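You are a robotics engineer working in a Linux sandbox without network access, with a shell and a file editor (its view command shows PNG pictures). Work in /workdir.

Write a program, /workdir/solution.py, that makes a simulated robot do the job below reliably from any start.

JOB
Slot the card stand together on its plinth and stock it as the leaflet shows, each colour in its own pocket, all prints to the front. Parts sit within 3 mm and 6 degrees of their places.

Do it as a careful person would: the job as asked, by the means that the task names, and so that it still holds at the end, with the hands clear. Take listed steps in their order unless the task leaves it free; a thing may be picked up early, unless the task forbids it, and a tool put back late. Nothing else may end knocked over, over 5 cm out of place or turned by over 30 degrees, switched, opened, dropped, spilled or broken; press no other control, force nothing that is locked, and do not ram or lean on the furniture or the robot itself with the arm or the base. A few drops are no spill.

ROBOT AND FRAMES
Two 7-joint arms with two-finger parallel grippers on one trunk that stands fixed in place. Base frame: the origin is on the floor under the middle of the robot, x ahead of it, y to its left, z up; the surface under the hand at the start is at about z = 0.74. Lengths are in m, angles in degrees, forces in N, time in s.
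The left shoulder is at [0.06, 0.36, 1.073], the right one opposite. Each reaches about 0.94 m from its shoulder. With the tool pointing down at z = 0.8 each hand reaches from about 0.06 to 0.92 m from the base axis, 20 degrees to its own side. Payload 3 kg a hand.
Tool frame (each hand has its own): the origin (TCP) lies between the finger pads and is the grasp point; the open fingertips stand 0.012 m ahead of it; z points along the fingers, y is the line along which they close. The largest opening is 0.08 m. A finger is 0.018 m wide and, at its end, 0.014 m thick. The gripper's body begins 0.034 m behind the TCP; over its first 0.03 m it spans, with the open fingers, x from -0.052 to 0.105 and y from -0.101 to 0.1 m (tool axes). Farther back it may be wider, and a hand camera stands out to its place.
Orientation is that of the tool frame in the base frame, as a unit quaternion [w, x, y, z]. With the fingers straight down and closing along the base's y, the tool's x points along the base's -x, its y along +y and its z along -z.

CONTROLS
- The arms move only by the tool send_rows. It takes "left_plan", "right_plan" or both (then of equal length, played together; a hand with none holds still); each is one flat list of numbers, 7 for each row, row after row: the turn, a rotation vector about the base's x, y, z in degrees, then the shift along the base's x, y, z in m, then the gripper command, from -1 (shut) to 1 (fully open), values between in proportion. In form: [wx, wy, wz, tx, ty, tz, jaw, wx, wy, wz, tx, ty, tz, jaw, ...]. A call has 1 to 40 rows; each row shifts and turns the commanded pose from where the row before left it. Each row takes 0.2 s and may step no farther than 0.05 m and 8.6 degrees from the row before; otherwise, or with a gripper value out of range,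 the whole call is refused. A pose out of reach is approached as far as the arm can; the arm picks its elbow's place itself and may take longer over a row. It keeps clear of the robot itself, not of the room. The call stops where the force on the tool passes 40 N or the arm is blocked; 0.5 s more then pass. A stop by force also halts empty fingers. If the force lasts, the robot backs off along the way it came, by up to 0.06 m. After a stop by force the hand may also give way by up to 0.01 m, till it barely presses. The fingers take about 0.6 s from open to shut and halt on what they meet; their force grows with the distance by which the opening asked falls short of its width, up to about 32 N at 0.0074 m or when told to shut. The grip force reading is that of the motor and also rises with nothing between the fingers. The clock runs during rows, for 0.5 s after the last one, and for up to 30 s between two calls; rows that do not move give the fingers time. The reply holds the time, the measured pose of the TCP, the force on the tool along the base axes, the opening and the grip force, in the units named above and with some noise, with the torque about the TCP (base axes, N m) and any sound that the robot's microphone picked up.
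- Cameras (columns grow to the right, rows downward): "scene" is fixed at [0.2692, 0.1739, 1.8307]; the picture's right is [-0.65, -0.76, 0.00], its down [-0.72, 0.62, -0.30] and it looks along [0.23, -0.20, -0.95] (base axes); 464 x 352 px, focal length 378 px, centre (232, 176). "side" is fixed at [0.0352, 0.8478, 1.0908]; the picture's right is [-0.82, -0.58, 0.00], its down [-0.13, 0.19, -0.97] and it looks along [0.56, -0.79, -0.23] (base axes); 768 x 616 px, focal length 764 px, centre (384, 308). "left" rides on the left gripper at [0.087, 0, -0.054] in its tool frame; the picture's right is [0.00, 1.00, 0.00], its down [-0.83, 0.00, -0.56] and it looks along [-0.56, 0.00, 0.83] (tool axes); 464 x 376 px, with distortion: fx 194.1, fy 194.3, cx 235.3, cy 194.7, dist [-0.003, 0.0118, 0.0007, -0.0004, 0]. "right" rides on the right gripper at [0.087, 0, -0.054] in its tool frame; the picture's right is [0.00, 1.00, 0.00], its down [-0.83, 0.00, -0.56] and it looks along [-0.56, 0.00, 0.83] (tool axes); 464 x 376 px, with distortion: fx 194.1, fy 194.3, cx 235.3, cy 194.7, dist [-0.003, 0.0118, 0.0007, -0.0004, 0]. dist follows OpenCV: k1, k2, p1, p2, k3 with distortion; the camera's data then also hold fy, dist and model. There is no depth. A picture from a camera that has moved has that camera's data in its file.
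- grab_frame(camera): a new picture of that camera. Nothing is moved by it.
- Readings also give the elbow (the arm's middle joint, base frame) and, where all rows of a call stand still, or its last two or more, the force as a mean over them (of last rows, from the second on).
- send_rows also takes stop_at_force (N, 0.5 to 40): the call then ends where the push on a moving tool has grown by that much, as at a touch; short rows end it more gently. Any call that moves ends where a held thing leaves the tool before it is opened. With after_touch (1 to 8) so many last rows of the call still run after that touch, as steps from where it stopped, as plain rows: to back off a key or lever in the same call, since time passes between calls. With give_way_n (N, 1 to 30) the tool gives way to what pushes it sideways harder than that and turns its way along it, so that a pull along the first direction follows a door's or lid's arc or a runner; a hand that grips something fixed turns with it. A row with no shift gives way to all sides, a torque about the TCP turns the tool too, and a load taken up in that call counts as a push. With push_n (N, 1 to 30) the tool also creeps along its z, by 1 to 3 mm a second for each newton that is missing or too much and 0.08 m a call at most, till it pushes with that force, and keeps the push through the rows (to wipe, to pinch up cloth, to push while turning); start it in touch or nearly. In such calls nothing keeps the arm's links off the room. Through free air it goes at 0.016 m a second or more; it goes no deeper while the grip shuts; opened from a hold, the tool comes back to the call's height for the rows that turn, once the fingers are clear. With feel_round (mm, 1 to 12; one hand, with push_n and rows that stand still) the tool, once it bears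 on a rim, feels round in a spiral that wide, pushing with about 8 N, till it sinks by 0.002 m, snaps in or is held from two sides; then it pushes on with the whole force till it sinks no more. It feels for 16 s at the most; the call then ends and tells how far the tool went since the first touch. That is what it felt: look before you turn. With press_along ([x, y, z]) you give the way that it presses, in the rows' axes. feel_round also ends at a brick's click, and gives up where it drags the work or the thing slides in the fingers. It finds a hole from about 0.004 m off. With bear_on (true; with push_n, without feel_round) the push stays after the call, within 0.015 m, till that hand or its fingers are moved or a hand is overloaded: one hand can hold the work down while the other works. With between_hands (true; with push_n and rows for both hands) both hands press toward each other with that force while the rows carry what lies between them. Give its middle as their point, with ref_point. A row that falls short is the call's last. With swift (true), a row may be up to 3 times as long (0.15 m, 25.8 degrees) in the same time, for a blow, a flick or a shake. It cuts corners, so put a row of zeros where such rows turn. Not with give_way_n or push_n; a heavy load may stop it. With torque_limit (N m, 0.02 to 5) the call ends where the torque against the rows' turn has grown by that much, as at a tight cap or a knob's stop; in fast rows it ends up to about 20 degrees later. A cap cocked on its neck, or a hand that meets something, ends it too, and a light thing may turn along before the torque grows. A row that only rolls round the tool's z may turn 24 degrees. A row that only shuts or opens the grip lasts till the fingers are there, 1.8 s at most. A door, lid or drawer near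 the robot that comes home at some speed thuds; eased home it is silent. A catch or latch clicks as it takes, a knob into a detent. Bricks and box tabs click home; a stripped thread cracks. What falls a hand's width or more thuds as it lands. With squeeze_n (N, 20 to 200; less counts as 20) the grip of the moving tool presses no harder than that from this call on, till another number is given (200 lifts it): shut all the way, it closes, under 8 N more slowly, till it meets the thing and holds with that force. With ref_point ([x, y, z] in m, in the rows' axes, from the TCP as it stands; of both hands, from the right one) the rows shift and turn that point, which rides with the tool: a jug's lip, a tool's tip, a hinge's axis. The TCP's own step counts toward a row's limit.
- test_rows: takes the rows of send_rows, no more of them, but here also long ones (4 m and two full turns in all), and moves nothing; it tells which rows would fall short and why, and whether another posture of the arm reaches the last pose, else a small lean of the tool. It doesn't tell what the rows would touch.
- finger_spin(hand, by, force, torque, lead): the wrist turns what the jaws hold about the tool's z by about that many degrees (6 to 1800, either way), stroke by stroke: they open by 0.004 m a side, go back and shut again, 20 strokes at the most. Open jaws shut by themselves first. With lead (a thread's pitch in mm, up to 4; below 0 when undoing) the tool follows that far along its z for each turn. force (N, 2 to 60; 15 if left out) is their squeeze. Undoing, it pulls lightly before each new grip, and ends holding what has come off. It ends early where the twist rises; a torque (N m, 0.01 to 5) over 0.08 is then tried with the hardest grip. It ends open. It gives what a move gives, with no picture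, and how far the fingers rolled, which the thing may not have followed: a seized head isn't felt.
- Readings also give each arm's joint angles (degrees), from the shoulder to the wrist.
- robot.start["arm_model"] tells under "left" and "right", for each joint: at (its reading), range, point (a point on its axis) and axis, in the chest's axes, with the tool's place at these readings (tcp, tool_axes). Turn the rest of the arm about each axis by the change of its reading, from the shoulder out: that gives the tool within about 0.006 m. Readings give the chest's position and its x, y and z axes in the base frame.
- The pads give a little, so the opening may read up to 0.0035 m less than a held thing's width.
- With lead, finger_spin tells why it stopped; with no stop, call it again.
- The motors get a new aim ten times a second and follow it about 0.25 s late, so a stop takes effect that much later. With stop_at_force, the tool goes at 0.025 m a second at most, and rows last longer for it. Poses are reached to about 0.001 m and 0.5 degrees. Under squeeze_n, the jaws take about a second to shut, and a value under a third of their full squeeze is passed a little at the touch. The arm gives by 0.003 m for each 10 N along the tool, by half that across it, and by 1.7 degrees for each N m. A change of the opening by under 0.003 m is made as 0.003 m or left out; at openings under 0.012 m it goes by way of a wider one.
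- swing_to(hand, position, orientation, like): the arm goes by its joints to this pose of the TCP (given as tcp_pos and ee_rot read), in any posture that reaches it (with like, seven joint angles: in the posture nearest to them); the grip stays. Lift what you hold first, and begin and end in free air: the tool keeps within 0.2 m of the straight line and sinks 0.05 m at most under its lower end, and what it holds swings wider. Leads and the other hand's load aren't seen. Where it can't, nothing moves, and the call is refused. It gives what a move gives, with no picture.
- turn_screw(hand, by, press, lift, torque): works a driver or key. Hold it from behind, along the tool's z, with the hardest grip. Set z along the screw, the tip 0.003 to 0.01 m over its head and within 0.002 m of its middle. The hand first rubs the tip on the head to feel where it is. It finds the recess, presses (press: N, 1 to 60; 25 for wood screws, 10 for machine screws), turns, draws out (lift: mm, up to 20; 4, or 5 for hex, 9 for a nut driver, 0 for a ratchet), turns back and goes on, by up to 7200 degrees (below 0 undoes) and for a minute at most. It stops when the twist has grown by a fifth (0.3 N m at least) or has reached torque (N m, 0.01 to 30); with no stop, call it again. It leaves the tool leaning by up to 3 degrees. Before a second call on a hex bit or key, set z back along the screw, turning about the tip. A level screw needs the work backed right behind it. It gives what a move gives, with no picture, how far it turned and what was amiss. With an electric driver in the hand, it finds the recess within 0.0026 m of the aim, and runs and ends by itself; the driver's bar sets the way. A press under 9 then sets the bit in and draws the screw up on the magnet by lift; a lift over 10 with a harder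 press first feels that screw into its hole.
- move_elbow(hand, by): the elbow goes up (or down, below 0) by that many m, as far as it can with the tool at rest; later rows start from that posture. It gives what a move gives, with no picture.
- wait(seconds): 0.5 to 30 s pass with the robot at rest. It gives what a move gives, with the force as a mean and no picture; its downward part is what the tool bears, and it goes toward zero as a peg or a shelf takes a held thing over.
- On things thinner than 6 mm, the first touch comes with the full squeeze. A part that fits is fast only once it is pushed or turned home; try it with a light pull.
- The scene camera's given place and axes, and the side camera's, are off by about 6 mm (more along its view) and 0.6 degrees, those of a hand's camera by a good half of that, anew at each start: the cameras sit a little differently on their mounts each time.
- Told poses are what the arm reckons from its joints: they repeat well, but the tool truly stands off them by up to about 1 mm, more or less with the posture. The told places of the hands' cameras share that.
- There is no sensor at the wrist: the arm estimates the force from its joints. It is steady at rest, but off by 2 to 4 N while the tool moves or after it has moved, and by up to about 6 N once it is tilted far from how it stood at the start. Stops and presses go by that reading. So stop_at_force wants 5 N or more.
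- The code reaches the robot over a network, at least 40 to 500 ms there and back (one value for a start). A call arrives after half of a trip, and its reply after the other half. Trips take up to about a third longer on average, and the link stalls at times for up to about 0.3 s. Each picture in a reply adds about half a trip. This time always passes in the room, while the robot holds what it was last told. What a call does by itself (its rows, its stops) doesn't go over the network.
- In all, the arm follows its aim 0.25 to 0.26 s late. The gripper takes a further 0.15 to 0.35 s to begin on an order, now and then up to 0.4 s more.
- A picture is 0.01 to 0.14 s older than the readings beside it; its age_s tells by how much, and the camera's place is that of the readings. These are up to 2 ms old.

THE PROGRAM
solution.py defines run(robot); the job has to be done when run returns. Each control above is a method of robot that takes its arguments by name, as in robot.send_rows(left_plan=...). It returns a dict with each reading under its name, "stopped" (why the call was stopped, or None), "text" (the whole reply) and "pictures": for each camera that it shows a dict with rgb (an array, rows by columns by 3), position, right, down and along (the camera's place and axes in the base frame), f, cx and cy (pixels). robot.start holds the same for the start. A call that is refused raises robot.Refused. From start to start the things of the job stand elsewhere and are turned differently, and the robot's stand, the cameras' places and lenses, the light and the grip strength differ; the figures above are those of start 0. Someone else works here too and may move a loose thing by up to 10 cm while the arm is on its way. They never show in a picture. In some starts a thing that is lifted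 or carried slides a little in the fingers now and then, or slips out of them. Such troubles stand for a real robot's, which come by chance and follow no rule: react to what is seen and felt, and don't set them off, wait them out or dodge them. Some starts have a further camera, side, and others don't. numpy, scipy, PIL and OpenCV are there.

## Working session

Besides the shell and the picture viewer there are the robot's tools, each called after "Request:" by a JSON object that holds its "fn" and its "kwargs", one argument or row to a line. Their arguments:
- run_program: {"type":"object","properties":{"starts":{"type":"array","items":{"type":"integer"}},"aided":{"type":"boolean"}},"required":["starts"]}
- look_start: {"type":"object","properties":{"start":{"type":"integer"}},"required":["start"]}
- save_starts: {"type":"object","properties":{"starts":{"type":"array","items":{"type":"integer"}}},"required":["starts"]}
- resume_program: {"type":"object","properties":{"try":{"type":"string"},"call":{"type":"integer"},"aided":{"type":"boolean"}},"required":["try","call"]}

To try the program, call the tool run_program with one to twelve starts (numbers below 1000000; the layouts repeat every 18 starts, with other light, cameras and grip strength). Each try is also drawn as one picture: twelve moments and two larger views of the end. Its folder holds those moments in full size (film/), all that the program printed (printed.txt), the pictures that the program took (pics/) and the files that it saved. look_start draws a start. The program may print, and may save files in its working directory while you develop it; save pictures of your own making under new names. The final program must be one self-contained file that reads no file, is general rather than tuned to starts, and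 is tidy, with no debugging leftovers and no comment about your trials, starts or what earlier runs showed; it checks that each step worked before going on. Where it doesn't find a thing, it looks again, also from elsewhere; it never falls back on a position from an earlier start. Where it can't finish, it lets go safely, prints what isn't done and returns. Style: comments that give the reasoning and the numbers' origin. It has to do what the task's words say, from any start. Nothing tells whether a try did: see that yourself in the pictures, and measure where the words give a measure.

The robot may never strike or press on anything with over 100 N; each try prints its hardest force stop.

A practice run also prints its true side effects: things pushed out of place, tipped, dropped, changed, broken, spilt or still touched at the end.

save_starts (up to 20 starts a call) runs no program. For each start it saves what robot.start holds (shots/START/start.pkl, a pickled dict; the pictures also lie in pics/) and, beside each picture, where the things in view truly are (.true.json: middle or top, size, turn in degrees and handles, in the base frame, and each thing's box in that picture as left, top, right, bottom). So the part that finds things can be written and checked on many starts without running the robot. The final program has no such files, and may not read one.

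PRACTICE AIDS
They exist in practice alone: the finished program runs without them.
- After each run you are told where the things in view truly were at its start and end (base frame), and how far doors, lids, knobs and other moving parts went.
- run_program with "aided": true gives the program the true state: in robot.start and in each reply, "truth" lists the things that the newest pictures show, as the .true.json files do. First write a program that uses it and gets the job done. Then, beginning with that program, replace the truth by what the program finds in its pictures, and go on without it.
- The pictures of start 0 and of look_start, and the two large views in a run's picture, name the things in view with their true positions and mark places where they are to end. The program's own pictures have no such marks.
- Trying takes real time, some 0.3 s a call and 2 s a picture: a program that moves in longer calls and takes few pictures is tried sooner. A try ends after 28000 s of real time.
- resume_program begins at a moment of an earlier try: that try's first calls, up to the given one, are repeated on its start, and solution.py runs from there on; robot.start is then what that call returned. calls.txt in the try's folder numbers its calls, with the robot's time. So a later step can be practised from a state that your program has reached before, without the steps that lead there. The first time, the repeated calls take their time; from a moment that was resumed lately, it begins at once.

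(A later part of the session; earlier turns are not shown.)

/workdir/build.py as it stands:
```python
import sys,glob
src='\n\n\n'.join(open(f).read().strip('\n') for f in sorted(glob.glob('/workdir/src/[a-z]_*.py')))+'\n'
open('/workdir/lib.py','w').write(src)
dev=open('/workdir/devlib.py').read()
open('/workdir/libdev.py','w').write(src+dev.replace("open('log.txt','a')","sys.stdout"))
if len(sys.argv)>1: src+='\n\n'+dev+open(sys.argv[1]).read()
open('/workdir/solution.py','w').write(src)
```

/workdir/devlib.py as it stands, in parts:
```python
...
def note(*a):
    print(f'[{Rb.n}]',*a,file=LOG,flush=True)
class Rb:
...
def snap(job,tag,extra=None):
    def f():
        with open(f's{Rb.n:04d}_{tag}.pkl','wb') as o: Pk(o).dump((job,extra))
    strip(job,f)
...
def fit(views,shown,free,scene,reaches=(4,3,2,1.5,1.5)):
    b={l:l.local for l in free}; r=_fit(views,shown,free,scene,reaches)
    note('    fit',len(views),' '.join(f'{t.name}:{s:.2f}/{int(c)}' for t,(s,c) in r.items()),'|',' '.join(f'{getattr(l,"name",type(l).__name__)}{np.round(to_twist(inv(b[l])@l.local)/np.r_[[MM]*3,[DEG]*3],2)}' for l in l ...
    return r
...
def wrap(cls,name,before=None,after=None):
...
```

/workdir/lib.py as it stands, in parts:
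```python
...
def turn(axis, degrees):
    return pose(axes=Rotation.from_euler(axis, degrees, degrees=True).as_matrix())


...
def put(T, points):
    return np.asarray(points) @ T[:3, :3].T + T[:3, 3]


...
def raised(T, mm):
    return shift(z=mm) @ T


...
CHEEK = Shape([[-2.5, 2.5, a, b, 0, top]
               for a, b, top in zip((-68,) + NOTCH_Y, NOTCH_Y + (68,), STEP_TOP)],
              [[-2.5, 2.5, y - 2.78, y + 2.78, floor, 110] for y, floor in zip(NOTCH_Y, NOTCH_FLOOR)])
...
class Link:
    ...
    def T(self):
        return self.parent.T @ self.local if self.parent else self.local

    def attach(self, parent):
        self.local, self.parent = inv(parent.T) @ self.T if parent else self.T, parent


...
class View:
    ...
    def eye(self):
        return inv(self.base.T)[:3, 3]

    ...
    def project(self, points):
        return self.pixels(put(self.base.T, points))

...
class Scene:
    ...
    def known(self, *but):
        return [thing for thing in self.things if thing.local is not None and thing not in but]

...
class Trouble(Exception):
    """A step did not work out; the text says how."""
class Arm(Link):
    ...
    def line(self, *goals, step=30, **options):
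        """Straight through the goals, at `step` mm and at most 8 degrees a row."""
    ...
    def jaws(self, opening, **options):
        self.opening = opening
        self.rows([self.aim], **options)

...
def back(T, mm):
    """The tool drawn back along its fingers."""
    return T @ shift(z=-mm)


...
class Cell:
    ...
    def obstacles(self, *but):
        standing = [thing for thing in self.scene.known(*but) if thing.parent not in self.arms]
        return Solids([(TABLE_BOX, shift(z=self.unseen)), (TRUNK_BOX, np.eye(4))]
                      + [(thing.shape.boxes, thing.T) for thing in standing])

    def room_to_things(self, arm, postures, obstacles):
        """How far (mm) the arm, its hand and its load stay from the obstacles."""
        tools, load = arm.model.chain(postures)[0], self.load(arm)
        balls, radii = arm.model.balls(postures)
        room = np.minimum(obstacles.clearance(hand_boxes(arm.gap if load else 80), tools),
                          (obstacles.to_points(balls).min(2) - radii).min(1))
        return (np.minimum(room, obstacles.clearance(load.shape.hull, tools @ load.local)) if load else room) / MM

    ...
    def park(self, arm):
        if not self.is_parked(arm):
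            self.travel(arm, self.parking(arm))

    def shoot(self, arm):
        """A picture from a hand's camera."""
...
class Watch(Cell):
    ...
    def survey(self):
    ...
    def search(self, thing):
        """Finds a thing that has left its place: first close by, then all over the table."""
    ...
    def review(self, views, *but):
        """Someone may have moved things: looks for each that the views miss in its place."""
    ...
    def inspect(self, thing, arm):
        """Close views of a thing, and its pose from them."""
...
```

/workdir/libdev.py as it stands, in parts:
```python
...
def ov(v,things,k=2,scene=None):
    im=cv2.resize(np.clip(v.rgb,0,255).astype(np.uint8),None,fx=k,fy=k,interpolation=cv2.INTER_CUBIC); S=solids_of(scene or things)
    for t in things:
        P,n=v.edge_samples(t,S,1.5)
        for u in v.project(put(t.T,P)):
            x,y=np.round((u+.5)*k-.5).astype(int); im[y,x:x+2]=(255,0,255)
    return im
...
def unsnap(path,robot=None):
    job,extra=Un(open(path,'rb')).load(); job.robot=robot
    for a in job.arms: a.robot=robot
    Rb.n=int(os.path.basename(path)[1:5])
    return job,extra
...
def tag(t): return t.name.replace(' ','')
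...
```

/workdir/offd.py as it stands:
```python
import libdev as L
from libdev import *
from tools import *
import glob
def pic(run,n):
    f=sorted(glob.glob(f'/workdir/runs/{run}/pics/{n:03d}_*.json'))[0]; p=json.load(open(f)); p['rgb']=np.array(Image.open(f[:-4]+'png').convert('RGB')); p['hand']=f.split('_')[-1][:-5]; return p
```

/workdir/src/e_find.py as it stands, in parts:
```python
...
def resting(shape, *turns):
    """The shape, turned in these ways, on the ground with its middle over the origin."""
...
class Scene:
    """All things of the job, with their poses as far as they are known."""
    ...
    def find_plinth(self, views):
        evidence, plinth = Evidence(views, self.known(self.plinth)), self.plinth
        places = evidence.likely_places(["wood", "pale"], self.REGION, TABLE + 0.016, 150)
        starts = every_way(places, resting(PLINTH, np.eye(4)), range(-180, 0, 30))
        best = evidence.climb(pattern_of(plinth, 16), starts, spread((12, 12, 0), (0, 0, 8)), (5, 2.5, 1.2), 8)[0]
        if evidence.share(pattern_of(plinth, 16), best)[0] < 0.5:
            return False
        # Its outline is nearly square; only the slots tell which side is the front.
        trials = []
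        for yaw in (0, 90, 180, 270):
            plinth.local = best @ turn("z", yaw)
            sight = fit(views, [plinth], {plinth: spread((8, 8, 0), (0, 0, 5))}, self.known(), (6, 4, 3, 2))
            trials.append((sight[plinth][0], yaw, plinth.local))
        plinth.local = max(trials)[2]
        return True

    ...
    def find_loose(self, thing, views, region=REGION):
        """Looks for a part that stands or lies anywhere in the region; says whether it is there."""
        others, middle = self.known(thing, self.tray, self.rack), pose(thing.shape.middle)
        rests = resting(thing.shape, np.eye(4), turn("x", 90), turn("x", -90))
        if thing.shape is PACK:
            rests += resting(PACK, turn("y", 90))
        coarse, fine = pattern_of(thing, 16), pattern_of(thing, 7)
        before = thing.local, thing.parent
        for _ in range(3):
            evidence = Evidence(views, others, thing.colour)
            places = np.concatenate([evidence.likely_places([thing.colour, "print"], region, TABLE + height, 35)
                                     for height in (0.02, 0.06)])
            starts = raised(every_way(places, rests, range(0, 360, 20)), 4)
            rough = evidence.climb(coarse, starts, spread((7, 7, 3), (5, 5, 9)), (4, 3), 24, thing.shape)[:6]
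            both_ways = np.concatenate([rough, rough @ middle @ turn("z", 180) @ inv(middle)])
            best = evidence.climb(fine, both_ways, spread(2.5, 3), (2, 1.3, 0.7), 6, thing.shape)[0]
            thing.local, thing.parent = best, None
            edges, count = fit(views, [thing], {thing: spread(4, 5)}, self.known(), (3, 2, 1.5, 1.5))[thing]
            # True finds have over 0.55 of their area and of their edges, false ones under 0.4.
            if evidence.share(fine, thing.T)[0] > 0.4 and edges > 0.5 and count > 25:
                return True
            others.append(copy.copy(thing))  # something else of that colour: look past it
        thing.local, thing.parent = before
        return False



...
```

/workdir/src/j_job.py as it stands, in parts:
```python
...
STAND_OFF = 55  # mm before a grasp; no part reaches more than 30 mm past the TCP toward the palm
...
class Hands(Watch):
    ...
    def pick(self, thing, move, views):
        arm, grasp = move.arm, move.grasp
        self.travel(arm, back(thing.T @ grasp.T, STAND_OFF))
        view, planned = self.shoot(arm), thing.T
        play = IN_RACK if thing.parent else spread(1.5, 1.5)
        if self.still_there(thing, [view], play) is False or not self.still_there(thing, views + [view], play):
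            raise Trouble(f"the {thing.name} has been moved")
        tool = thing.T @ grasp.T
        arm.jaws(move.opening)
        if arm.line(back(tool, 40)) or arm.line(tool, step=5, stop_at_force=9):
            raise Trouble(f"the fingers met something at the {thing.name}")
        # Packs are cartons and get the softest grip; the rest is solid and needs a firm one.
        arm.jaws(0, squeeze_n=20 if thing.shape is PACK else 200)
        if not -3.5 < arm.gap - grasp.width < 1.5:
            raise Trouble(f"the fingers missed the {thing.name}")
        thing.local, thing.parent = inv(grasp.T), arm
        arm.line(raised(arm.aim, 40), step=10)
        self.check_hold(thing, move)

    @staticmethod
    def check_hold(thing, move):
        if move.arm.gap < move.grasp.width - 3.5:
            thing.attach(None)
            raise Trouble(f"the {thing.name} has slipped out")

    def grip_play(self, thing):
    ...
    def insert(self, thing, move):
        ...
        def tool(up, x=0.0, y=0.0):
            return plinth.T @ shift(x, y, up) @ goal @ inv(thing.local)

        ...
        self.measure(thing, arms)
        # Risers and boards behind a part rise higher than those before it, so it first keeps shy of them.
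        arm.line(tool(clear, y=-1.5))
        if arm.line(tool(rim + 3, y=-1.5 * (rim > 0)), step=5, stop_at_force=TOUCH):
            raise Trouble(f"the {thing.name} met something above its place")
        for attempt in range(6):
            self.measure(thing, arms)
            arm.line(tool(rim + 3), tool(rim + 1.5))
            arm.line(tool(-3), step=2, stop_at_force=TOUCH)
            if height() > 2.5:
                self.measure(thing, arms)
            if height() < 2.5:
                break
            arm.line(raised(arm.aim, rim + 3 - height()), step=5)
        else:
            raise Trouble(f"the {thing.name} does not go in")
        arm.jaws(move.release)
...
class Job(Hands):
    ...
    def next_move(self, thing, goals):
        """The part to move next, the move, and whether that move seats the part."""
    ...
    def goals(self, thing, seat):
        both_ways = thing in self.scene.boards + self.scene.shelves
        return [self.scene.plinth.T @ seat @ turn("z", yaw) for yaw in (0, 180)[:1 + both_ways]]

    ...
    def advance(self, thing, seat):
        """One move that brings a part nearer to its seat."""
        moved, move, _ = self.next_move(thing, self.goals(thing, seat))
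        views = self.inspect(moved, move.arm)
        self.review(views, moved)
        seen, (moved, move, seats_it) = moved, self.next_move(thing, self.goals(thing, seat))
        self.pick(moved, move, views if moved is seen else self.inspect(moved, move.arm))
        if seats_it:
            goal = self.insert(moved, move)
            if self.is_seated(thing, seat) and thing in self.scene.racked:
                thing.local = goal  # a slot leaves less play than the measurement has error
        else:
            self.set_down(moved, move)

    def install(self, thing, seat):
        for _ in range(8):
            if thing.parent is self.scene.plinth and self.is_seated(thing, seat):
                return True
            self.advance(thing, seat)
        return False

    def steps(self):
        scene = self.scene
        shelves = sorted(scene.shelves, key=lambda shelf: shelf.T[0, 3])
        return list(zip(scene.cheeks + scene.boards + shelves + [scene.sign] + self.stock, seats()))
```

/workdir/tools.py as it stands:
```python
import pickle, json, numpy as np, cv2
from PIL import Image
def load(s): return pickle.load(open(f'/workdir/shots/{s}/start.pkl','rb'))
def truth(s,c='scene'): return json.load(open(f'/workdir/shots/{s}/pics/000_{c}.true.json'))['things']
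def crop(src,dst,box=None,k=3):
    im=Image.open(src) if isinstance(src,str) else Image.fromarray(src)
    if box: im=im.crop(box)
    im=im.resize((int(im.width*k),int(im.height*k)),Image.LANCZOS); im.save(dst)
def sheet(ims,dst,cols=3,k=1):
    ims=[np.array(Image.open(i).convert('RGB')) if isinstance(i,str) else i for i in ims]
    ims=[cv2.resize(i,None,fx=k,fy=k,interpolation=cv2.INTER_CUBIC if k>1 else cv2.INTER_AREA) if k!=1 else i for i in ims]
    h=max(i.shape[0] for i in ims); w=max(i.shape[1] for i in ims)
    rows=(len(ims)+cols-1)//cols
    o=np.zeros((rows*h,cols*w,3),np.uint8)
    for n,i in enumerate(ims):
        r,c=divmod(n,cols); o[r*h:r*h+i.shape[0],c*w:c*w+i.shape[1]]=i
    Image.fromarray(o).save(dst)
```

```bash
cd /workdir; python - <<'E'
import re
p='src/j_job.py'; s=open(p).read()
s=s.replace('''        arm.line(raised(arm.aim, 40), step=10)
        self.check_hold(thing, move)

    @staticmethod
    def check_hold(thing, move):
        if move.arm.gap < move.grasp.width - 3.5:
            thing.attach(None)
            raise Trouble(f"the {thing.name} has slipped out")
''','''        self.held = move
        arm.line(raised(arm.aim, 40), step=10)
        self.check_hold(thing, move)

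    @staticmethod
    def check_hold(thing, move):
        if move.arm.gap < move.grasp.width - 3.5:
            raise Trouble(f"the {thing.name} has slipped out")

    def recover(self):
        """After a trouble: hands up and clear, and a look for what has left them."""
        for arm in self.arms:
            load = self.load(arm)
            if load and arm.gap < self.held.grasp.width - 3.5:
                load.attach(None)
                arm.line(raised(arm.aim, 50), step=15)
                self.search(load)
            elif load:
                arm.line(raised(arm.aim, 30), step=10)
            elif self.room_to_things(arm, arm.joints, self.obstacles())[0] < 15:
                arm.jaws(max(arm.opening, min(arm.gap + 10, 80)))
                arm.line(back(arm.aim, STAND_OFF), step=10)
''')
s=s.replace("view, planned = self.shoot(arm), thing.T","view = self.shoot(arm)")
s=s.replace("arm.line(tool(-3), step=2","arm.line(tool(-5), step=2")
s=s.replace('''        moved, move, _ = self.next_move(thing, self.goals(thing, seat))
        views = self.inspect(moved, move.arm)
        self.review(views, moved)
        seen, (moved, move, seats_it) = moved, self.next_move(thing, self.goals(thing, seat))
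        self.pick(moved, move, views if moved is seen else self.inspect(moved, move.arm))
        if seats_it:
''','''        moved = next((load for load in map(self.load, self.arms) if load), None)
        if moved:
            move, seats_it = self.held, self.seats_it
        else:
            moved, move, _ = self.next_move(thing, self.goals(thing, seat))
            views = self.inspect(moved, move.arm)
            self.review(views, moved)
            seen, (moved, move, seats_it) = moved, self.next_move(thing, self.goals(thing, seat))
            self.seats_it = seats_it
            self.pick(moved, move, views if moved is seen else self.inspect(moved, move.arm))
        if seats_it:
''')
s=s.replace('''            self.advance(thing, seat)
        return False
''','''            try:
                self.advance(thing, seat)
            except Trouble:
                self.recover()
        return False
''')
s=s.replace("for _ in range(8):\n            if thing.parent is self.scene.plinth","for _ in range(5):\n            if thing.parent is self.scene.plinth")
open(p,'w').write(s)
p='src/e_find.py'; s=open(p).read()
s=s.replace('''        rests = resting(thing.shape, np.eye(4), turn("x", 90), turn("x", -90))
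''','''        across = "y" if thing.shape is CHEEK else "x"
        rests = resting(thing.shape, np.eye(4), turn(across, 90), turn(across, -90))
''')
s=s.replace("return False\n\n\n\n    def read_print","return False\n\n    def read_print")
open(p,'w').write(s)
p='devlib.py'; s=open(p).read()
s=s.replace("""    note('    fit',len(views)""","""    if sum(c for _,c in r.values())>0: note('    fit',len(views)""")
s+='''wrap(Hands,'recover',before=lambda s:(note('RECOVER'),snap(s,'rec')))
wrap(Job,'next_move')
_fl=Scene.find_loose
def fl(s,t,V,*a):
    r=_fl(s,t,V,*a); note('   FIND',t.name,r,(put(t.T,t.shape.middle)*1e3,t.T[2,:3]) if r else ''); return r
Scene.find_loose=fl
'''
open(p,'w').write(s)
E
cat > x4.py <<'E'
def run(robot):
    robot=Rb(robot); J=Job(robot); t0=time.time()
    try:
        V=J.survey(); snap(J,'survey',V)
        for t,seat in J.steps():
            try: ok=J.install(t,seat)
            except Trouble as e: ok=False; note(traceback.format_exc())
            if not ok:
                print('NOT',t.name); note('NOT',t.name)
                if t.shape is CHEEK or any(map(J.load,J.arms)): break
        for a in J.arms: J.park(a)
    except Exception as e: note(traceback.format_exc()); print('EXC',repr(e)[:100])
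    note('END',time.time()-t0)
E
python build.py x4.py
```

```text
(no output)
```

Request:
{"fn": "run_program", "kwargs": {
  "starts": [1,6,7]
}}

```text
start 1: the program ran to its end; ended at 589 s after 314 calls; force stops 0; side effects: stand pocket1 is still touched; picture: runs/016_start1/film.png
truly, at the start (base frame, m): card stand plinth middle [0.528, -0.066, 0.748], turned -90.0 degrees; price sign middle [0.383, 0.251, 0.77], turned -96.0 degrees; low cross board middle [0.428, 0.246, 0.777], turned -96.0 degrees; cross board middle [0.473, 0.241, 0.792], turned -96.0 degrees; cross board middle [0.518, 0.236, 0.792], turned -96.0 degrees; tall cross board middle [0.562, 0.231, 0.797], turned -96.0 degrees; stepped cheek middle [0.607, 0.226, 0.802], turned -96.0 degrees; stepped cheek middle [0.652, 0.221, 0.802], turned -96.0 degrees; pocket shelf middle [0.345, -0.36, 0.778], turned -90.0 degrees; pocket shelf middle [0.404, -0.36, 0.778], turned -90.0 degrees; pocket shelf middle [0.463, -0.36, 0.778], turned -90.0 degrees; note card pack middle [0.624, -0.543, 0.752], turned -2.0 degrees; note card pack middle [0.701, -0.405, 0.79], turned 46.0 degrees; note card pack middle [0.525, -0.472, 0.798], turned 75.0 degrees; note card pack middle [0.791, -0.304, 0.79], turned 0.0 degrees; note card pack middle [0.578, -0.304, 0.798], turned -90.0 degrees
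truly, at the end (base frame, m): card stand plinth middle [0.528, -0.066, 0.748], turned -90.0 degrees; price sign middle [0.382, 0.251, 0.77], turned -96.0 degrees; low cross board middle [0.485, -0.066, 0.787], turned -90.0 degrees; cross board middle [0.522, -0.066, 0.802], turned -90.0 degrees; cross board middle [0.558, -0.066, 0.832], turned -90.0 degrees; tall cross board middle [0.594, -0.066, 0.867], turned -90.0 degrees; stepped cheek middle [0.539, -0.136, 0.799], turned 0.0 degrees; stepped cheek middle [0.54, 0.004, 0.799], turned 0.0 degrees; pocket shelf middle [0.504, -0.066, 0.812], turned 90.0 degrees; pocket shelf middle [0.49, 0.087, 1.071], turned 46.0 degrees; pocket shelf middle [0.463, -0.36, 0.778], turned -90.0 degrees; note card pack middle [0.624, -0.543, 0.752], turned -2.0 degrees; note card pack middle [0.701, -0.405, 0.79], turned 46.0 degrees; note card pack middle [0.525, -0.472, 0.798], turned 75.0 degrees; note card pack middle [0.791, -0.304, 0.79], turned 0.0 degrees; note card pack middle [0.578, -0.304, 0.798], turned -90.0 degrees
NOT shelf 2
EXC Trouble('no free way for the left hand')

start 6: the program ran to its end; ended at 455 s after 295 calls; force stops 0; side effects: stand pocket1 is still touched; picture: runs/016_start6/film.png
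truly, at the start (base frame, m): card stand plinth middle [0.571, 0.018, 0.748], turned -87.0 degrees; price sign middle [0.414, 0.271, 0.77], turned -74.0 degrees; low cross board middle [0.457, 0.283, 0.777], turned -74.0 degrees; cross board middle [0.5, 0.296, 0.792], turned -74.0 degrees; cross board middle [0.544, 0.308, 0.792], turned -74.0 degrees; tall cross board middle [0.587, 0.321, 0.797], turned -74.0 degrees; stepped cheek middle [0.63, 0.333, 0.802], turned -74.0 degrees; stepped cheek middle [0.673, 0.346, 0.802], turned -74.0 degrees; pocket shelf middle [0.395, -0.26, 0.778], turned -90.0 degrees; pocket shelf middle [0.454, -0.26, 0.778], turned -90.0 degrees; pocket shelf middle [0.513, -0.26, 0.778], turned -90.0 degrees; note card pack middle [0.746, -0.39, 0.79], turned 136.0 degrees; note card pack middle [0.766, -0.283, 0.79], turned 149.0 degrees; note card pack middle [0.572, -0.316, 0.798], turned -90.0 degrees; note card pack middle [0.724, -0.161, 0.796], turned -163.0 degrees; note card pack middle [0.628, -0.204, 0.798], turned -90.0 degrees
truly, at the end (base frame, m): card stand plinth middle [0.571, 0.018, 0.748], turned -87.0 degrees; price sign middle [0.413, 0.27, 0.77], turned -74.0 degrees; low cross board middle [0.528, 0.015, 0.787], turned -87.0 degrees; cross board middle [0.564, 0.017, 0.802], turned -87.0 degrees; cross board middle [0.6, 0.019, 0.832], turned -87.0 degrees; tall cross board middle [0.635, 0.021, 0.867], turned -87.0 degrees; stepped cheek middle [0.586, -0.052, 0.799], turned 3.0 degrees; stepped cheek middle [0.578, 0.088, 0.799], turned 3.0 degrees; pocket shelf middle [0.547, 0.017, 0.812], turned 93.0 degrees; pocket shelf middle [0.527, -0.106, 1.099], turned 132.0 degrees; pocket shelf middle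 [0.513, -0.26, 0.778], turned -90.0 degrees; note card pack middle [0.746, -0.39, 0.79], turned 136.0 degrees; note card pack middle [0.766, -0.283, 0.79], turned 149.0 degrees; note card pack middle [0.572, -0.316, 0.798], turned -90.0 degrees; note card pack middle [0.724, -0.161, 0.796], turned -163.0 degrees; note card pack middle [0.628, -0.204, 0.798], turned -90.0 degrees
NOT board 2
NOT shelf 2
EXC Trouble('no free way for the right hand')

start 7: the program ran to its end; ended at 1120 s after 559 calls; force stops 0; side effects: stand pink is still touched; picture: runs/016_start7/film.png
truly, at the start (base frame, m): card stand plinth middle [0.458, -0.002, 0.748], turned -102.0 degrees; price sign middle [0.315, 0.293, 0.77], turned -76.0 degrees; low cross board middle [0.358, 0.304, 0.777], turned -76.0 degrees; cross board middle [0.402, 0.314, 0.792], turned -76.0 degrees; cross board middle [0.446, 0.325, 0.792], turned -76.0 degrees; tall cross board middle [0.489, 0.336, 0.797], turned -76.0 degrees; stepped cheek middle [0.533, 0.347, 0.802], turned -76.0 degrees; stepped cheek middle [0.577, 0.357, 0.802], turned -76.0 degrees; pocket shelf middle [0.295, -0.31, 0.778], turned -90.0 degrees; pocket shelf middle [0.354, -0.31, 0.778], turned -90.0 degrees; pocket shelf middle [0.413, -0.31, 0.778], turned -90.0 degrees; note card pack middle [0.539, -0.397, 0.798], turned 96.0 degrees; note card pack middle [0.587, -0.335, 0.798], turned -81.0 degrees; note card pack middle [0.472, -0.366, 0.798], turned -90.0 degrees; note card pack middle [0.738, -0.367, 0.79], turned 32.0 degrees; note card pack middle [0.528, -0.254, 0.798], turned -90.0 degrees
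truly, at the end (base frame, m): card stand plinth middle [0.457, -0.002, 0.748], turned -103.0 degrees; price sign middle [0.315, 0.293, 0.77], turned -76.0 degrees; low cross board middle [0.415, 0.007, 0.787], turned 77.0 degrees; cross board middle [0.45, -0.001, 0.802], turned -103.0 degrees; cross board middle [0.485, -0.009, 0.832], turned -102.0 degrees; tall cross board middle [0.52, -0.017, 0.867], turned -102.0 degrees; stepped cheek middle [0.453, -0.073, 0.799], turned -12.0 degrees; stepped cheek middle [0.483, 0.064, 0.799], turned -13.0 degrees; pocket shelf middle [0.433, 0.004, 0.812], turned 77.0 degrees; pocket shelf middle [0.468, -0.004, 0.842], turned 78.0 degrees; pocket shelf middle [0.503, -0.012, 0.872], turned -102.0 degrees; note card pack middle [0.339, -0.561, 1.051], turned -180.0 degrees; note card pack middle [0.587, -0.335, 0.798], turned -81.0 degrees; note card pack middle [0.438, -0.339, 0.798], turned 0.0 degrees; note card pack middle [0.738, -0.367, 0.79], turned 32.0 degrees; note card pack middle [0.528, -0.254, 0.798], turned -90.0 degrees
NOT price sign
NOT pink pack
```

```bash
cd /workdir; cat > lg.sh <<'E'
# lg.sh run : short log
grep -E "REL|TROUBLE|ADVANCE|RECOVER|SEARCH|NOT|SETDOWN|pick |left the tool|FIND|END|writing" runs/$1/log.txt | sed 's/ eye .*//' | cut -c1-${2:-170}
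E
bash lg.sh 016_start1 | sed -n '/ADVANCE board 4/,$p'; echo; bash lg.sh 016_start6 | sed -n '/ADVANCE board 2/,/ADVANCE board 3/p';
```

```text
[185] ADVANCE board 4
[188]   pick board 4 left cost 0.7 w 5 open 23 at [ 0.   0.  88.3] dir [ 0.  0. -1.] lean [ 0.  0. -1.]
[201]    REL board 4 [-1.15  0.16 53.37  0.09  0.24  0.13]
[205]    REL board 4 [-0.34 -1.66 26.95  0.12  0.2   0.15]
[211]    REL board 4 [-0.01  0.11 -0.18  0.02  0.05  0.1 ]
[211] ADVANCE shelf 3
[217]   pick shelf 3 right cost 2.7 w 5 open 23 at [ 0.  0. 53.] dir [ 0.    0.21 -0.98] lean [-0.21  0.   -0.98]
[235]    REL shelf 3 [-0.26  0.96 88.48 -0.21 -0.    0.47]
[239]    REL shelf 3 [-0.09 -1.61 38.81 -0.93 -0.03  0.11]
[245]    REL shelf 3 [ 0.34  2.52  0.05  1.19 -0.11 -0.01]
[245] ADVANCE shelf 2
[254]   pick shelf 2 right cost 1.6 w 5 open 23 at [ 0.  0. 48.] dir [-0.    0.21 -0.98] lean [-0.21 -0.   -0.98]
[268]    REL shelf 2 [-0.44  0.58 85.98  0.44 -0.06  0.11]
[272]    REL shelf 2 [-0.91 -0.22 38.52  0.12  0.13  0.09]
[278]    REL shelf 2 [-0.34  3.69  0.26  0.74 -0.06 -0.03]
[278] ADVANCE shelf 2
[286]   pick shelf 2 left cost 1.3 w 5 open 23 at [ 0.  0. 48.] dir [-0. -0. -1.] lean [ 0.03 -0.   -1.  ]
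[306]    REL shelf 2 [-627.39 -205.2   242.58    6.24   -0.14    0.23]
[308] TROUBLE in insert : the shelf 2 met something above its place
[308] RECOVER
[309] ADVANCE shelf 2
[311] TROUBLE in insert : no free way for the left hand
[311] RECOVER
[312] ADVANCE shelf 2
[312] TROUBLE in insert : no free way for the left hand
[312] RECOVER
[313] ADVANCE shelf 2
[313] TROUBLE in insert : no free way for the left hand
[313] RECOVER
[314] NOT shelf 2
[314] END 607.4240567684174

[127] ADVANCE board 2
[132]   pick board 2 left cost 0.9 w 5 open 23 at [ 0.  0. 77.] dir [ 0.  0. -1.] lean [ 0.   -0.01 -1.  ]
[147] TROUBLE in insert : the right arm was stopped on its way (row 4 (row 4: the arm would meet the other arm; short by 0.04 m and 0.0 degrees))
[147] RECOVER
[148] ADVANCE board 2
[150] TROUBLE in insert : the right arm was stopped on its way (it found no way there; nothing moved)
[150] RECOVER
[151] ADVANCE board 2
[153] TROUBLE in insert : the right arm was stopped on its way (it found no way there; nothing moved)
[153] RECOVER
[154] ADVANCE board 2
[156] TROUBLE in insert : the right arm was stopped on its way (it found no way there; nothing moved)
[156] RECOVER
[157] ADVANCE board 2
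[161]    REL board 2 [ 0.46 -0.52 75.38  0.34 -0.19  0.51]
[165]    REL board 2 [-0.71 -0.89 27.11  0.23 -0.16  0.01]
[171]    REL board 2 [ 0.61  0.05  0.35  0.16 -0.02 -0.01]
[171] NOT board 2
[171] ADVANCE board 3
```

```bash
cd /workdir; bash lg.sh 016_start7 | sed -n '/ADVANCE shelf/,$p'
```

```text
[294] ADVANCE shelf 1
[300]   pick shelf 1 right cost 4.0 w 5 open 23 at [ 0.  0. 53.] dir [ 0.   -0.37 -0.93] lean [-0.37  0.01 -0.93]
[318]    REL shelf 1 [ 0.66 -0.61 87.    0.69 -0.14 -0.07]
[322]    REL shelf 1 [ 0.05 -0.5  38.41  0.13 -0.19 -0.05]
[328]    REL shelf 1 [-0.93  0.8   0.01  1.19  0.   -0.14]
[328] ADVANCE shelf 3
[336]   pick shelf 3 right cost 2.1 w 5 open 23 at [ 0.  0. 48.] dir [-0.    0.21 -0.98] lean [-0.2   0.   -0.98]
[350]    REL shelf 3 [ 0.18  0.15 85.75  0.41 -0.15 -0.31]
[354]    REL shelf 3 [ 0.05 -0.96 37.93  0.25 -0.17  0.22]
[360]    REL shelf 3 [-0.85  3.3   0.51  3.35  0.03 -0.08]
[360] ADVANCE shelf 2
[366]     writing blue pack 30 0.09
[366]     writing blue pack -30 -0.0
[366]   pick blue pack right cost 1.7 w 24 open 34 at [ 0.  0. 37.] dir [-0.26  0.   -0.97] lean [ 0.    0.25 -0.97]
[373]   SETDOWN blue pack [0.32 0.1  0.79] [0. 0. 1.]
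[382] ADVANCE shelf 2
[392]     writing purple pack 30 0.05
[392]     writing purple pack -30 0.05
[392]   pick purple pack left cost 1.8 w 24 open 34 at [ 0.  0. 44.] dir [ 0.  0. -1.] lean [ 0.  0. -1.]
[399]   SETDOWN purple pack [0.58 0.16 0.79] [0. 0. 1.]
[407] ADVANCE shelf 2
[414]   pick shelf 2 right cost 1.5 w 5 open 23 at [ 0.  0. 48.] dir [ 0.  0. -1.] lean [ 0.    0.01 -1.  ]
[431]    REL shelf 2 [ 0.16 -0.62 97.47 -1.81 -0.17  0.04]
[435]    REL shelf 2 [ 0.21 -2.09 37.88 -0.46 -0.07  0.07]
[441]    REL shelf 2 [-0.46 -0.06  0.13 -0.69 -0.04  0.04]
[441] ADVANCE price sign
[447]     writing blue pack 30 0.1
[447]     writing blue pack -30 -0.0
[447]   pick blue pack right cost 1.4 w 24 open 42 at [ 0.  0. 37.] dir [-0.26  0.   -0.97] lean [-0.22 -0.13 -0.97]
[454]   SETDOWN blue pack [ 0.44 -0.34  0.8 ] [0. 0. 1.]
[462] ADVANCE price sign
[466]     writing purple pack 30 0.13
[466]     writing purple pack -30 -0.01
[466]   pick purple pack left cost 1.2 w 24 open 42 at [ 0.  0. 37.] dir [ 0.  0. -1.] lean [-0.  0. -1.]
[473]   SETDOWN purple pack [0.58 0.16 0.79] [0. 0. 1.]
[479] ADVANCE price sign
[484]     writing purple pack 30 0.1
[484]     writing purple pack -30 -0.01
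[484]   pick purple pack left cost 1.2 w 24 open 42 at [ 0.  0. 37.] dir [ 0.  0. -1.] lean [-0.   -0.01 -1.  ]
[491]   SETDOWN purple pack [0.58 0.16 0.79] [0. 0. 1.]
[497] ADVANCE price sign
[502]     writing purple pack 30 0.11
[502]     writing purple pack -30 -0.01
[502]   pick purple pack left cost 1.2 w 24 open 42 at [ 0.  0. 37.] dir [ 0.  0. -1.] lean [ 0.   -0.01 -1.  ]
[509]   SETDOWN purple pack [0.58 0.16 0.79] [0. 0. 1.]
[515] ADVANCE price sign
[520]     writing purple pack 30 0.12
[520]     writing purple pack -30 -0.01
[520]   pick purple pack left cost 1.2 w 24 open 42 at [ 0.  0. 37.] dir [ 0.  0. -1.] lean [ 0. -0. -1.]
[527]   SETDOWN purple pack [0.58 0.16 0.79] [0. 0. 1.]
[533] NOT price sign
[533] ADVANCE pink pack
[538]     writing pink pack 30 0.05
[538]     writing pink pack -30 0.05
[538]   pick pink pack right cost 2.5 w 24 open 42 at [ 0.   0.  49.5] dir [-0.  0. -1.] lean [ 0.  0. -1.]
[547] TROUBLE in insert : the right arm was stopped on its way (it found no way there; nothing moved)
[547] RECOVER
[548] ADVANCE pink pack
[550] TROUBLE in insert : the right arm was stopped on its way (it found no way there; nothing moved)
[550] RECOVER
[551] ADVANCE pink pack
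[552] TROUBLE in insert : the right arm was stopped on its way (it found no way there; nothing moved)
[552] RECOVER
[553] ADVANCE pink pack
[554] TROUBLE in insert : the right arm was stopped on its way (it found no way there; nothing moved)
[554] RECOVER
[555] ADVANCE pink pack
[556] TROUBLE in insert : the right arm was stopped on its way (it found no way there; nothing moved)
[556] RECOVER
[557] NOT pink pack
[559] END 1132.7739205360413
```

```bash
cd /workdir; awk -F'[][]' '$2>=286 && $2<=308' runs/016_start1/log.txt | cut -c1-250; echo; awk -F'[][]' '$2>=140 && $2<=161' runs/016_start6/log.txt | cut -c1-200;  echo; awk -F'[][]' '$2>=538 && $2<=550' runs/016_start7/log.txt | cut -c1-200
```

```text
[286]     fit 2 shelf 2:0.93/210 | shelf 2[-0.43 -2.96  2.16  0.81 -0.26 -0.06]
[286]     fit 2 shelf 1:0.96/74 | shelf 1[-2.74 -0.82 -2.48 -2.77 -0.5   0.07]
[286]     fit 2 red pack:0.95/20 | red pack[ 0.92  0.18  0.55 -0.47  0.26  0.13]
[286]     fit 2 yellow pack:0.98/48 | yellow pack[-0.06 -2.1   2.15 -1.35  0.21 -0.09]
[286]     fit 2 green pack:0.94/80 | green pack[-0.86  1.01  2.67  0.28  0.88  1.85]
[286]     fit 2 purple pack:1.00/63 | purple pack[ 0.21  0.19 -0.32 -0.64  0.69 -0.28]
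[286]   pick shelf 2 left cost 1.3 w 5 open 23 at [ 0.  0. 48.] dir [-0. -0. -1.] lean [ 0.03 -0.   -1.  ]
[287]    send_ l 4  t 529.2 [520.7  65.6 974.9] F [-1.6, -2.8, 0.1] gap 80.0 
[288]    swing l 0  t 534.6 [539.2 -65.2 939.6] F [-0.6, 0.3, 0.7] gap 80.0 
[289]    send_ l 1  t 535.7 [538.1 -65.1 915.2] F [0.4, -0.6, 0.6] gap 80.0 
[290]     fit 1 shelf 2:0.64/28 | shelf 2[ 0.33 -0.2   0.05  0.01  0.07 -0.  ]
[290]     fit 3 shelf 2:0.92/251 | shelf 2[-0.23  0.01 -0.08 -0.08  0.02  0.14]
[291]    send_ l 1  t 538.4 [538.2 -65.2 915. ] F [0.5, -0.4, 0.2] gap 23.2 
[292]    send_ l 1  t 539.5 [539.  -65.6 900.1] F [-0.1, 0.1, 1.6] gap 23.2 
[293]    send_ l 9 {'stop_at_force': 9} t 542.2 [540.  -66.  859.7] F [-0.2, -1.0, 2.6] gap 23.2 
[294]    send_ l 1 {'squeeze_n': 200} t 543.7 [540.1 -66.1 859.8] F [0.1, -1.1, 2.8] gap 4.7 
[295]    send_ l 4  t 545.4 [539.6 -66.2 900.3] F [-0.9, -0.2, -0.9] gap 5.0 
[295]   heights (np.int64(71), np.int64(35))
[296]    send_ l 2  t 546.8 [539.7 -65.8 955.1] F [0.6, -0.1, -0.7] gap 5.0 
[297]    swing l 0  t 548.0 [540.4 -67.  943.7] F [-0.6, 0.0, 0.5] gap 5.0 
[298]    send_ l 1  t 550.2 [540.6 -66.5 968.5] F [-1.0, -0.1, -0.2] gap 5.0 
[299]    swing l 0  t 553.2 [ 560.2  338.1 1092.4] F [0.1, 0.1, 0.2] gap 5.0 
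[300]    swing l 0  t 555.5 [ 340.2  559.1 1125.7] F [2.0, -0.4, 1.1] gap 5.0 
[301]    send_ l 1  t 557.4 [ 339.8  559.7 1099.6] F [-0.1, -0.9, 0.5] gap 5.0 
[302]    swing r 0  t 560.5 [ 492.8 -454.2 1028.3] F [0.1, 0.7, 0.5] gap 14.9 
[303]    swing r 0  t 563.4 [ 414.4 -111.8  876.9] F [0.2, 0.7, 2.0] gap 14.9 
[304]    send_ r 1  t 565.5 [ 414.9 -112.   877.1] F [-0.3, 0.6, 2.2] gap 80.0 
[306]     fit 2 plinth:0.98/121 shelf 2:0.69/333 board 1:0.98/143 board 2:0.99/124 board 3:0.99/149 board 4:0.94/35 cheek 1:0.75/8 cheek 2:0.71/14 shelf 3:0.85/48 | plinth[ 1.59  2.6   0.43  0.02 -0.   -0.16] shelf 2[ 0.2  -1.01  1.43 -6.16  0.1   0.
[306]    REL shelf 2 [-627.39 -205.2   242.58    6.24   -0.14    0.23] eye [  44.46 -110.23  220.42]
[307]    send_ l 23  t 572.2 [489.6  86.6 970. ] F [-0.8, -0.1, 1.1] gap 5.0  left hand out of reach, approached as far as the arm can:row 18 (row 18: joint 2, 7 at its end (1 is at the shoulder); short by 0.019 m and 5.0 degrees)
[308]    send_ l 36 {'stop_at_force': 6} t 573.3 [489.6  86.6 970.1] F [-0.6, -0.2, 1.0] gap 5.0  left hand out of reach, approached as far as the arm can:row 1 (row 1: joint 2, 7 at its end (1 is at the shoulder); short by 0.005 m and 1.0 degrees)
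[308] TROUBLE in insert : the shelf 2 met something above its place
[308] RECOVER

[140]    send_ l 1 {'squeeze_n': 200} t 222.9 [499.  295.9 826.3] F [1.5, 0.9, 1.8] gap 5.0 
[141]    send_ l 5  t 224.5 [499.1 296.8 866.6] F [1.7, -0.9, -1.4] gap 5.0 
[141]   heights (np.int64(61), np.int64(24))
[142]    send_ l 3  t 225.8 [498.4 295.9 956.8] F [0.3, 0.1, -1.1] gap 5.0 
[143]    swing l 0  t 227.7 [563.6  17.8 936.9] F [0.8, -0.6, -0.3] gap 5.0 
[144]    send_ l 1  t 228.6 [563.   18.2 912.2] F [0.9, -0.3, -1.1] gap 5.0 
[145]    send_ r 6  t 231.2 [ 651.7  -99.9 1155. ] F [1.1, 3.9, -1.3] gap 79.9 
[146]    swing r 0  t 234.1 [ 443.9  -94.2 1256. ] F [0.9, 1.1, -0.6] gap 79.9 
[147]    send_ r 6  t 235.6 [ 443.3  -94.2 1136.1] F [0.7, 0.5, -1.0] gap 79.9  right hand out of reach, approached as far as the arm can:row 4 (row 4: the arm would meet the other arm; short by 0.04 
[147] TROUBLE in insert : the right arm was stopped on its way (row 4 (row 4: the arm would meet the other arm; short by 0.04 m and 0.0 degrees))
[147] RECOVER
[148]    send_ l 4  t 237.0 [563.8  18.  942.4] F [0.7, -0.6, -1.2] gap 5.0 
[148] ADVANCE board 2
[148]   heights (np.int64(61), np.int64(24))
[149]    swing l 0  t 238.1 [562.6  17.6 912.4] F [0.5, 1.5, -0.6] gap 5.0 
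[150]   REFUSED swing_to it found no way there; nothing moved
[150] TROUBLE in insert : the right arm was stopped on its way (it found no way there; nothing moved)
[150] RECOVER
[151]    send_ l 4  t 240.2 [563.8  18.  942.6] F [0.6, -0.8, -1.1] gap 5.0 
[151] ADVANCE board 2
[151]   heights (np.int64(61), np.int64(24))
[152]    swing l 0  t 241.3 [563.5  18.6 912.2] F [0.0, -0.2, 0.7] gap 5.0 
[153]   REFUSED swing_to it found no way there; nothing moved
[153] TROUBLE in insert : the right arm was stopped on its way (it found no way there; nothing moved)
[153] RECOVER
[154]    send_ l 4  t 243.4 [563.3  18.4 942. ] F [0.1, -0.9, -0.8] gap 5.0 
[154] ADVANCE board 2
[154]   heights (np.int64(61), np.int64(24))
[155]    swing l 0  t 244.5 [563.8  18.1 912.5] F [1.1, -1.6, -2.1] gap 5.0 
[156]   REFUSED swing_to it found no way there; nothing moved
[156] TROUBLE in insert : the right arm was stopped on its way (it found no way there; nothing moved)
[156] RECOVER
[157]    send_ l 4  t 246.6 [563.6  18.2 942.2] F [1.4, -0.9, -1.9] gap 5.0 
[157] ADVANCE board 2
[157]   heights (np.int64(61), np.int64(24))
[158]    swing l 0  t 247.7 [563.3  17.8 911.8] F [1.8, 0.4, -0.4] gap 5.0 
[159]    swing r 0  t 249.3 [ 444.2  -94.1 1016.1] F [1.3, 0.6, 1.1] gap 79.9 
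[161]     fit 2 plinth:0.94/296 board 2:0.95/121 board 1:0.97/196 cheek 1:0.94/94 cheek 2:0.90/115 | plinth[0.22 0.18 0.   0.02 0.01 0.06] board 2[ 0.87 -0.36 -0.36  0.29 -0.24  0.26] Link[-0.6  -0.41
[161]    REL board 2 [ 0.46 -0.52 75.38  0.34 -0.19  0.51] eye [ 163.37 -214.11  262.52]

[538]     fit 2 pink pack:0.92/202 | pink pack[-0.06 -1.16 -0.79 -0.45 -0.21 -0.2 ]
[538]     writing pink pack 30 0.05
[538]     writing pink pack -30 0.05
[538]     fit 2 red pack:0.98/116 | red pack[ 0.87 -0.51 -0.35  0.39 -0.1  -0.1 ]
[538]     fit 2 yellow pack:0.96/213 | yellow pack[-0.05  0.75 -0.59  0.04 -0.08 -0.14]
[538]     fit 2 green pack:0.87/144 | green pack[-1.69  0.74 -0.08  0.07  0.72 -0.05]
[538]     fit 2 blue pack:0.65/91 | blue pack[-1.19  3.21 -0.11  1.26  2.1  -3.75]
[538]   pick pink pack right cost 2.5 w 24 open 42 at [ 0.   0.  49.5] dir [-0.  0. -1.] lean [ 0.  0. -1.]
[539]    swing r 0  t 1088.0 [ 539.8 -397.9  902.3] F [0.1, -0.5, 0.9] gap 79.8 
[540]     fit 1 pink pack:0.99/72 | pink pack[-1.15  0.38 -0.26  0.1  -0.22  0.01]
[540]     fit 3 pink pack:0.94/274 | pink pack[ 1.07 -0.29  0.36 -0.06  0.14  0.13]
[541]    send_ r 1  t 1091.5 [ 539.8 -397.8  902.6] F [0.2, -0.6, 0.6] gap 41.8 
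[542]    send_ r 1  t 1092.8 [ 539.6 -397.7  887.3] F [1.5, 0.0, 0.7] gap 41.8 
[543]    send_ r 8 {'stop_at_force': 9} t 1095.3 [ 539.5 -397.4  847.4] F [1.2, 0.1, 0.9] gap 41.8 
[544]    send_ r 1 {'squeeze_n': 20} t 1097.6 [ 539.4 -397.4  847.5] F [1.3, 0.1, 1.0] gap 23.2 
[545]    send_ r 5  t 1099.6 [ 539.8 -397.7  887.5] F [0.5, 0.2, -1.4] gap 23.2 
[545]   heights (np.int64(66), np.int64(1))
[546]    send_ r 3  t 1101.5 [ 539.2 -397.7  977.8] F [0.3, -1.0, -1.9] gap 23.2 
[547]   REFUSED swing_to it found no way there; nothing moved
[547] TROUBLE in insert : the right arm was stopped on its way (it found no way there; nothing moved)
[547] RECOVER
[548]    send_ r 3  t 1103.4 [ 539.7 -397.8 1007.4] F [2.0, -1.3, -1.0] gap 23.2 
[548] ADVANCE pink pack
[548]   heights (np.int64(66), np.int64(1))
[549]    send_ r 1  t 1104.8 [ 539.7 -397.8 1032.5] F [1.6, -1.4, -1.4] gap 23.2 
[550]   REFUSED swing_to it found no way there; nothing moved
[550] TROUBLE in insert : the right arm was stopped on its way (it found no way there; nothing moved)
[550] RECOVER
```

```bash
cd /workdir; cat > vm.py <<'E'
# vm.py run call [k] : overlay of a measure snapshot, cropped round the part
from offd import *
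import sys
f=glob.glob(f'runs/{sys.argv[1]}/s{int(sys.argv[2]):04d}_[mi]_*.pkl')[0]
J,V=unsnap(f); S=J.scene; t=next(t for t in S.things if tag(t)==f.split('_')[-1][:-4])
k=int(sys.argv[3]) if len(sys.argv)>3 else 3
ims=[]
for v in V:
    u=v.project(put(t.T,t.shape.corners)); a=np.clip(u.min(0)-30,0,v.size).astype(int)*k; b=np.clip(u.max(0)+30,0,v.size).astype(int)*k
    ims+=[ov(v,[t],k,S.known())[a[1]:b[1],a[0]:b[0]]]
sheet(ims,'v/a.png',len(ims)); print(Image.open('v/a.png').size)
E
python vm.py 016_start1 278
```

```text
(1842, 600)
```

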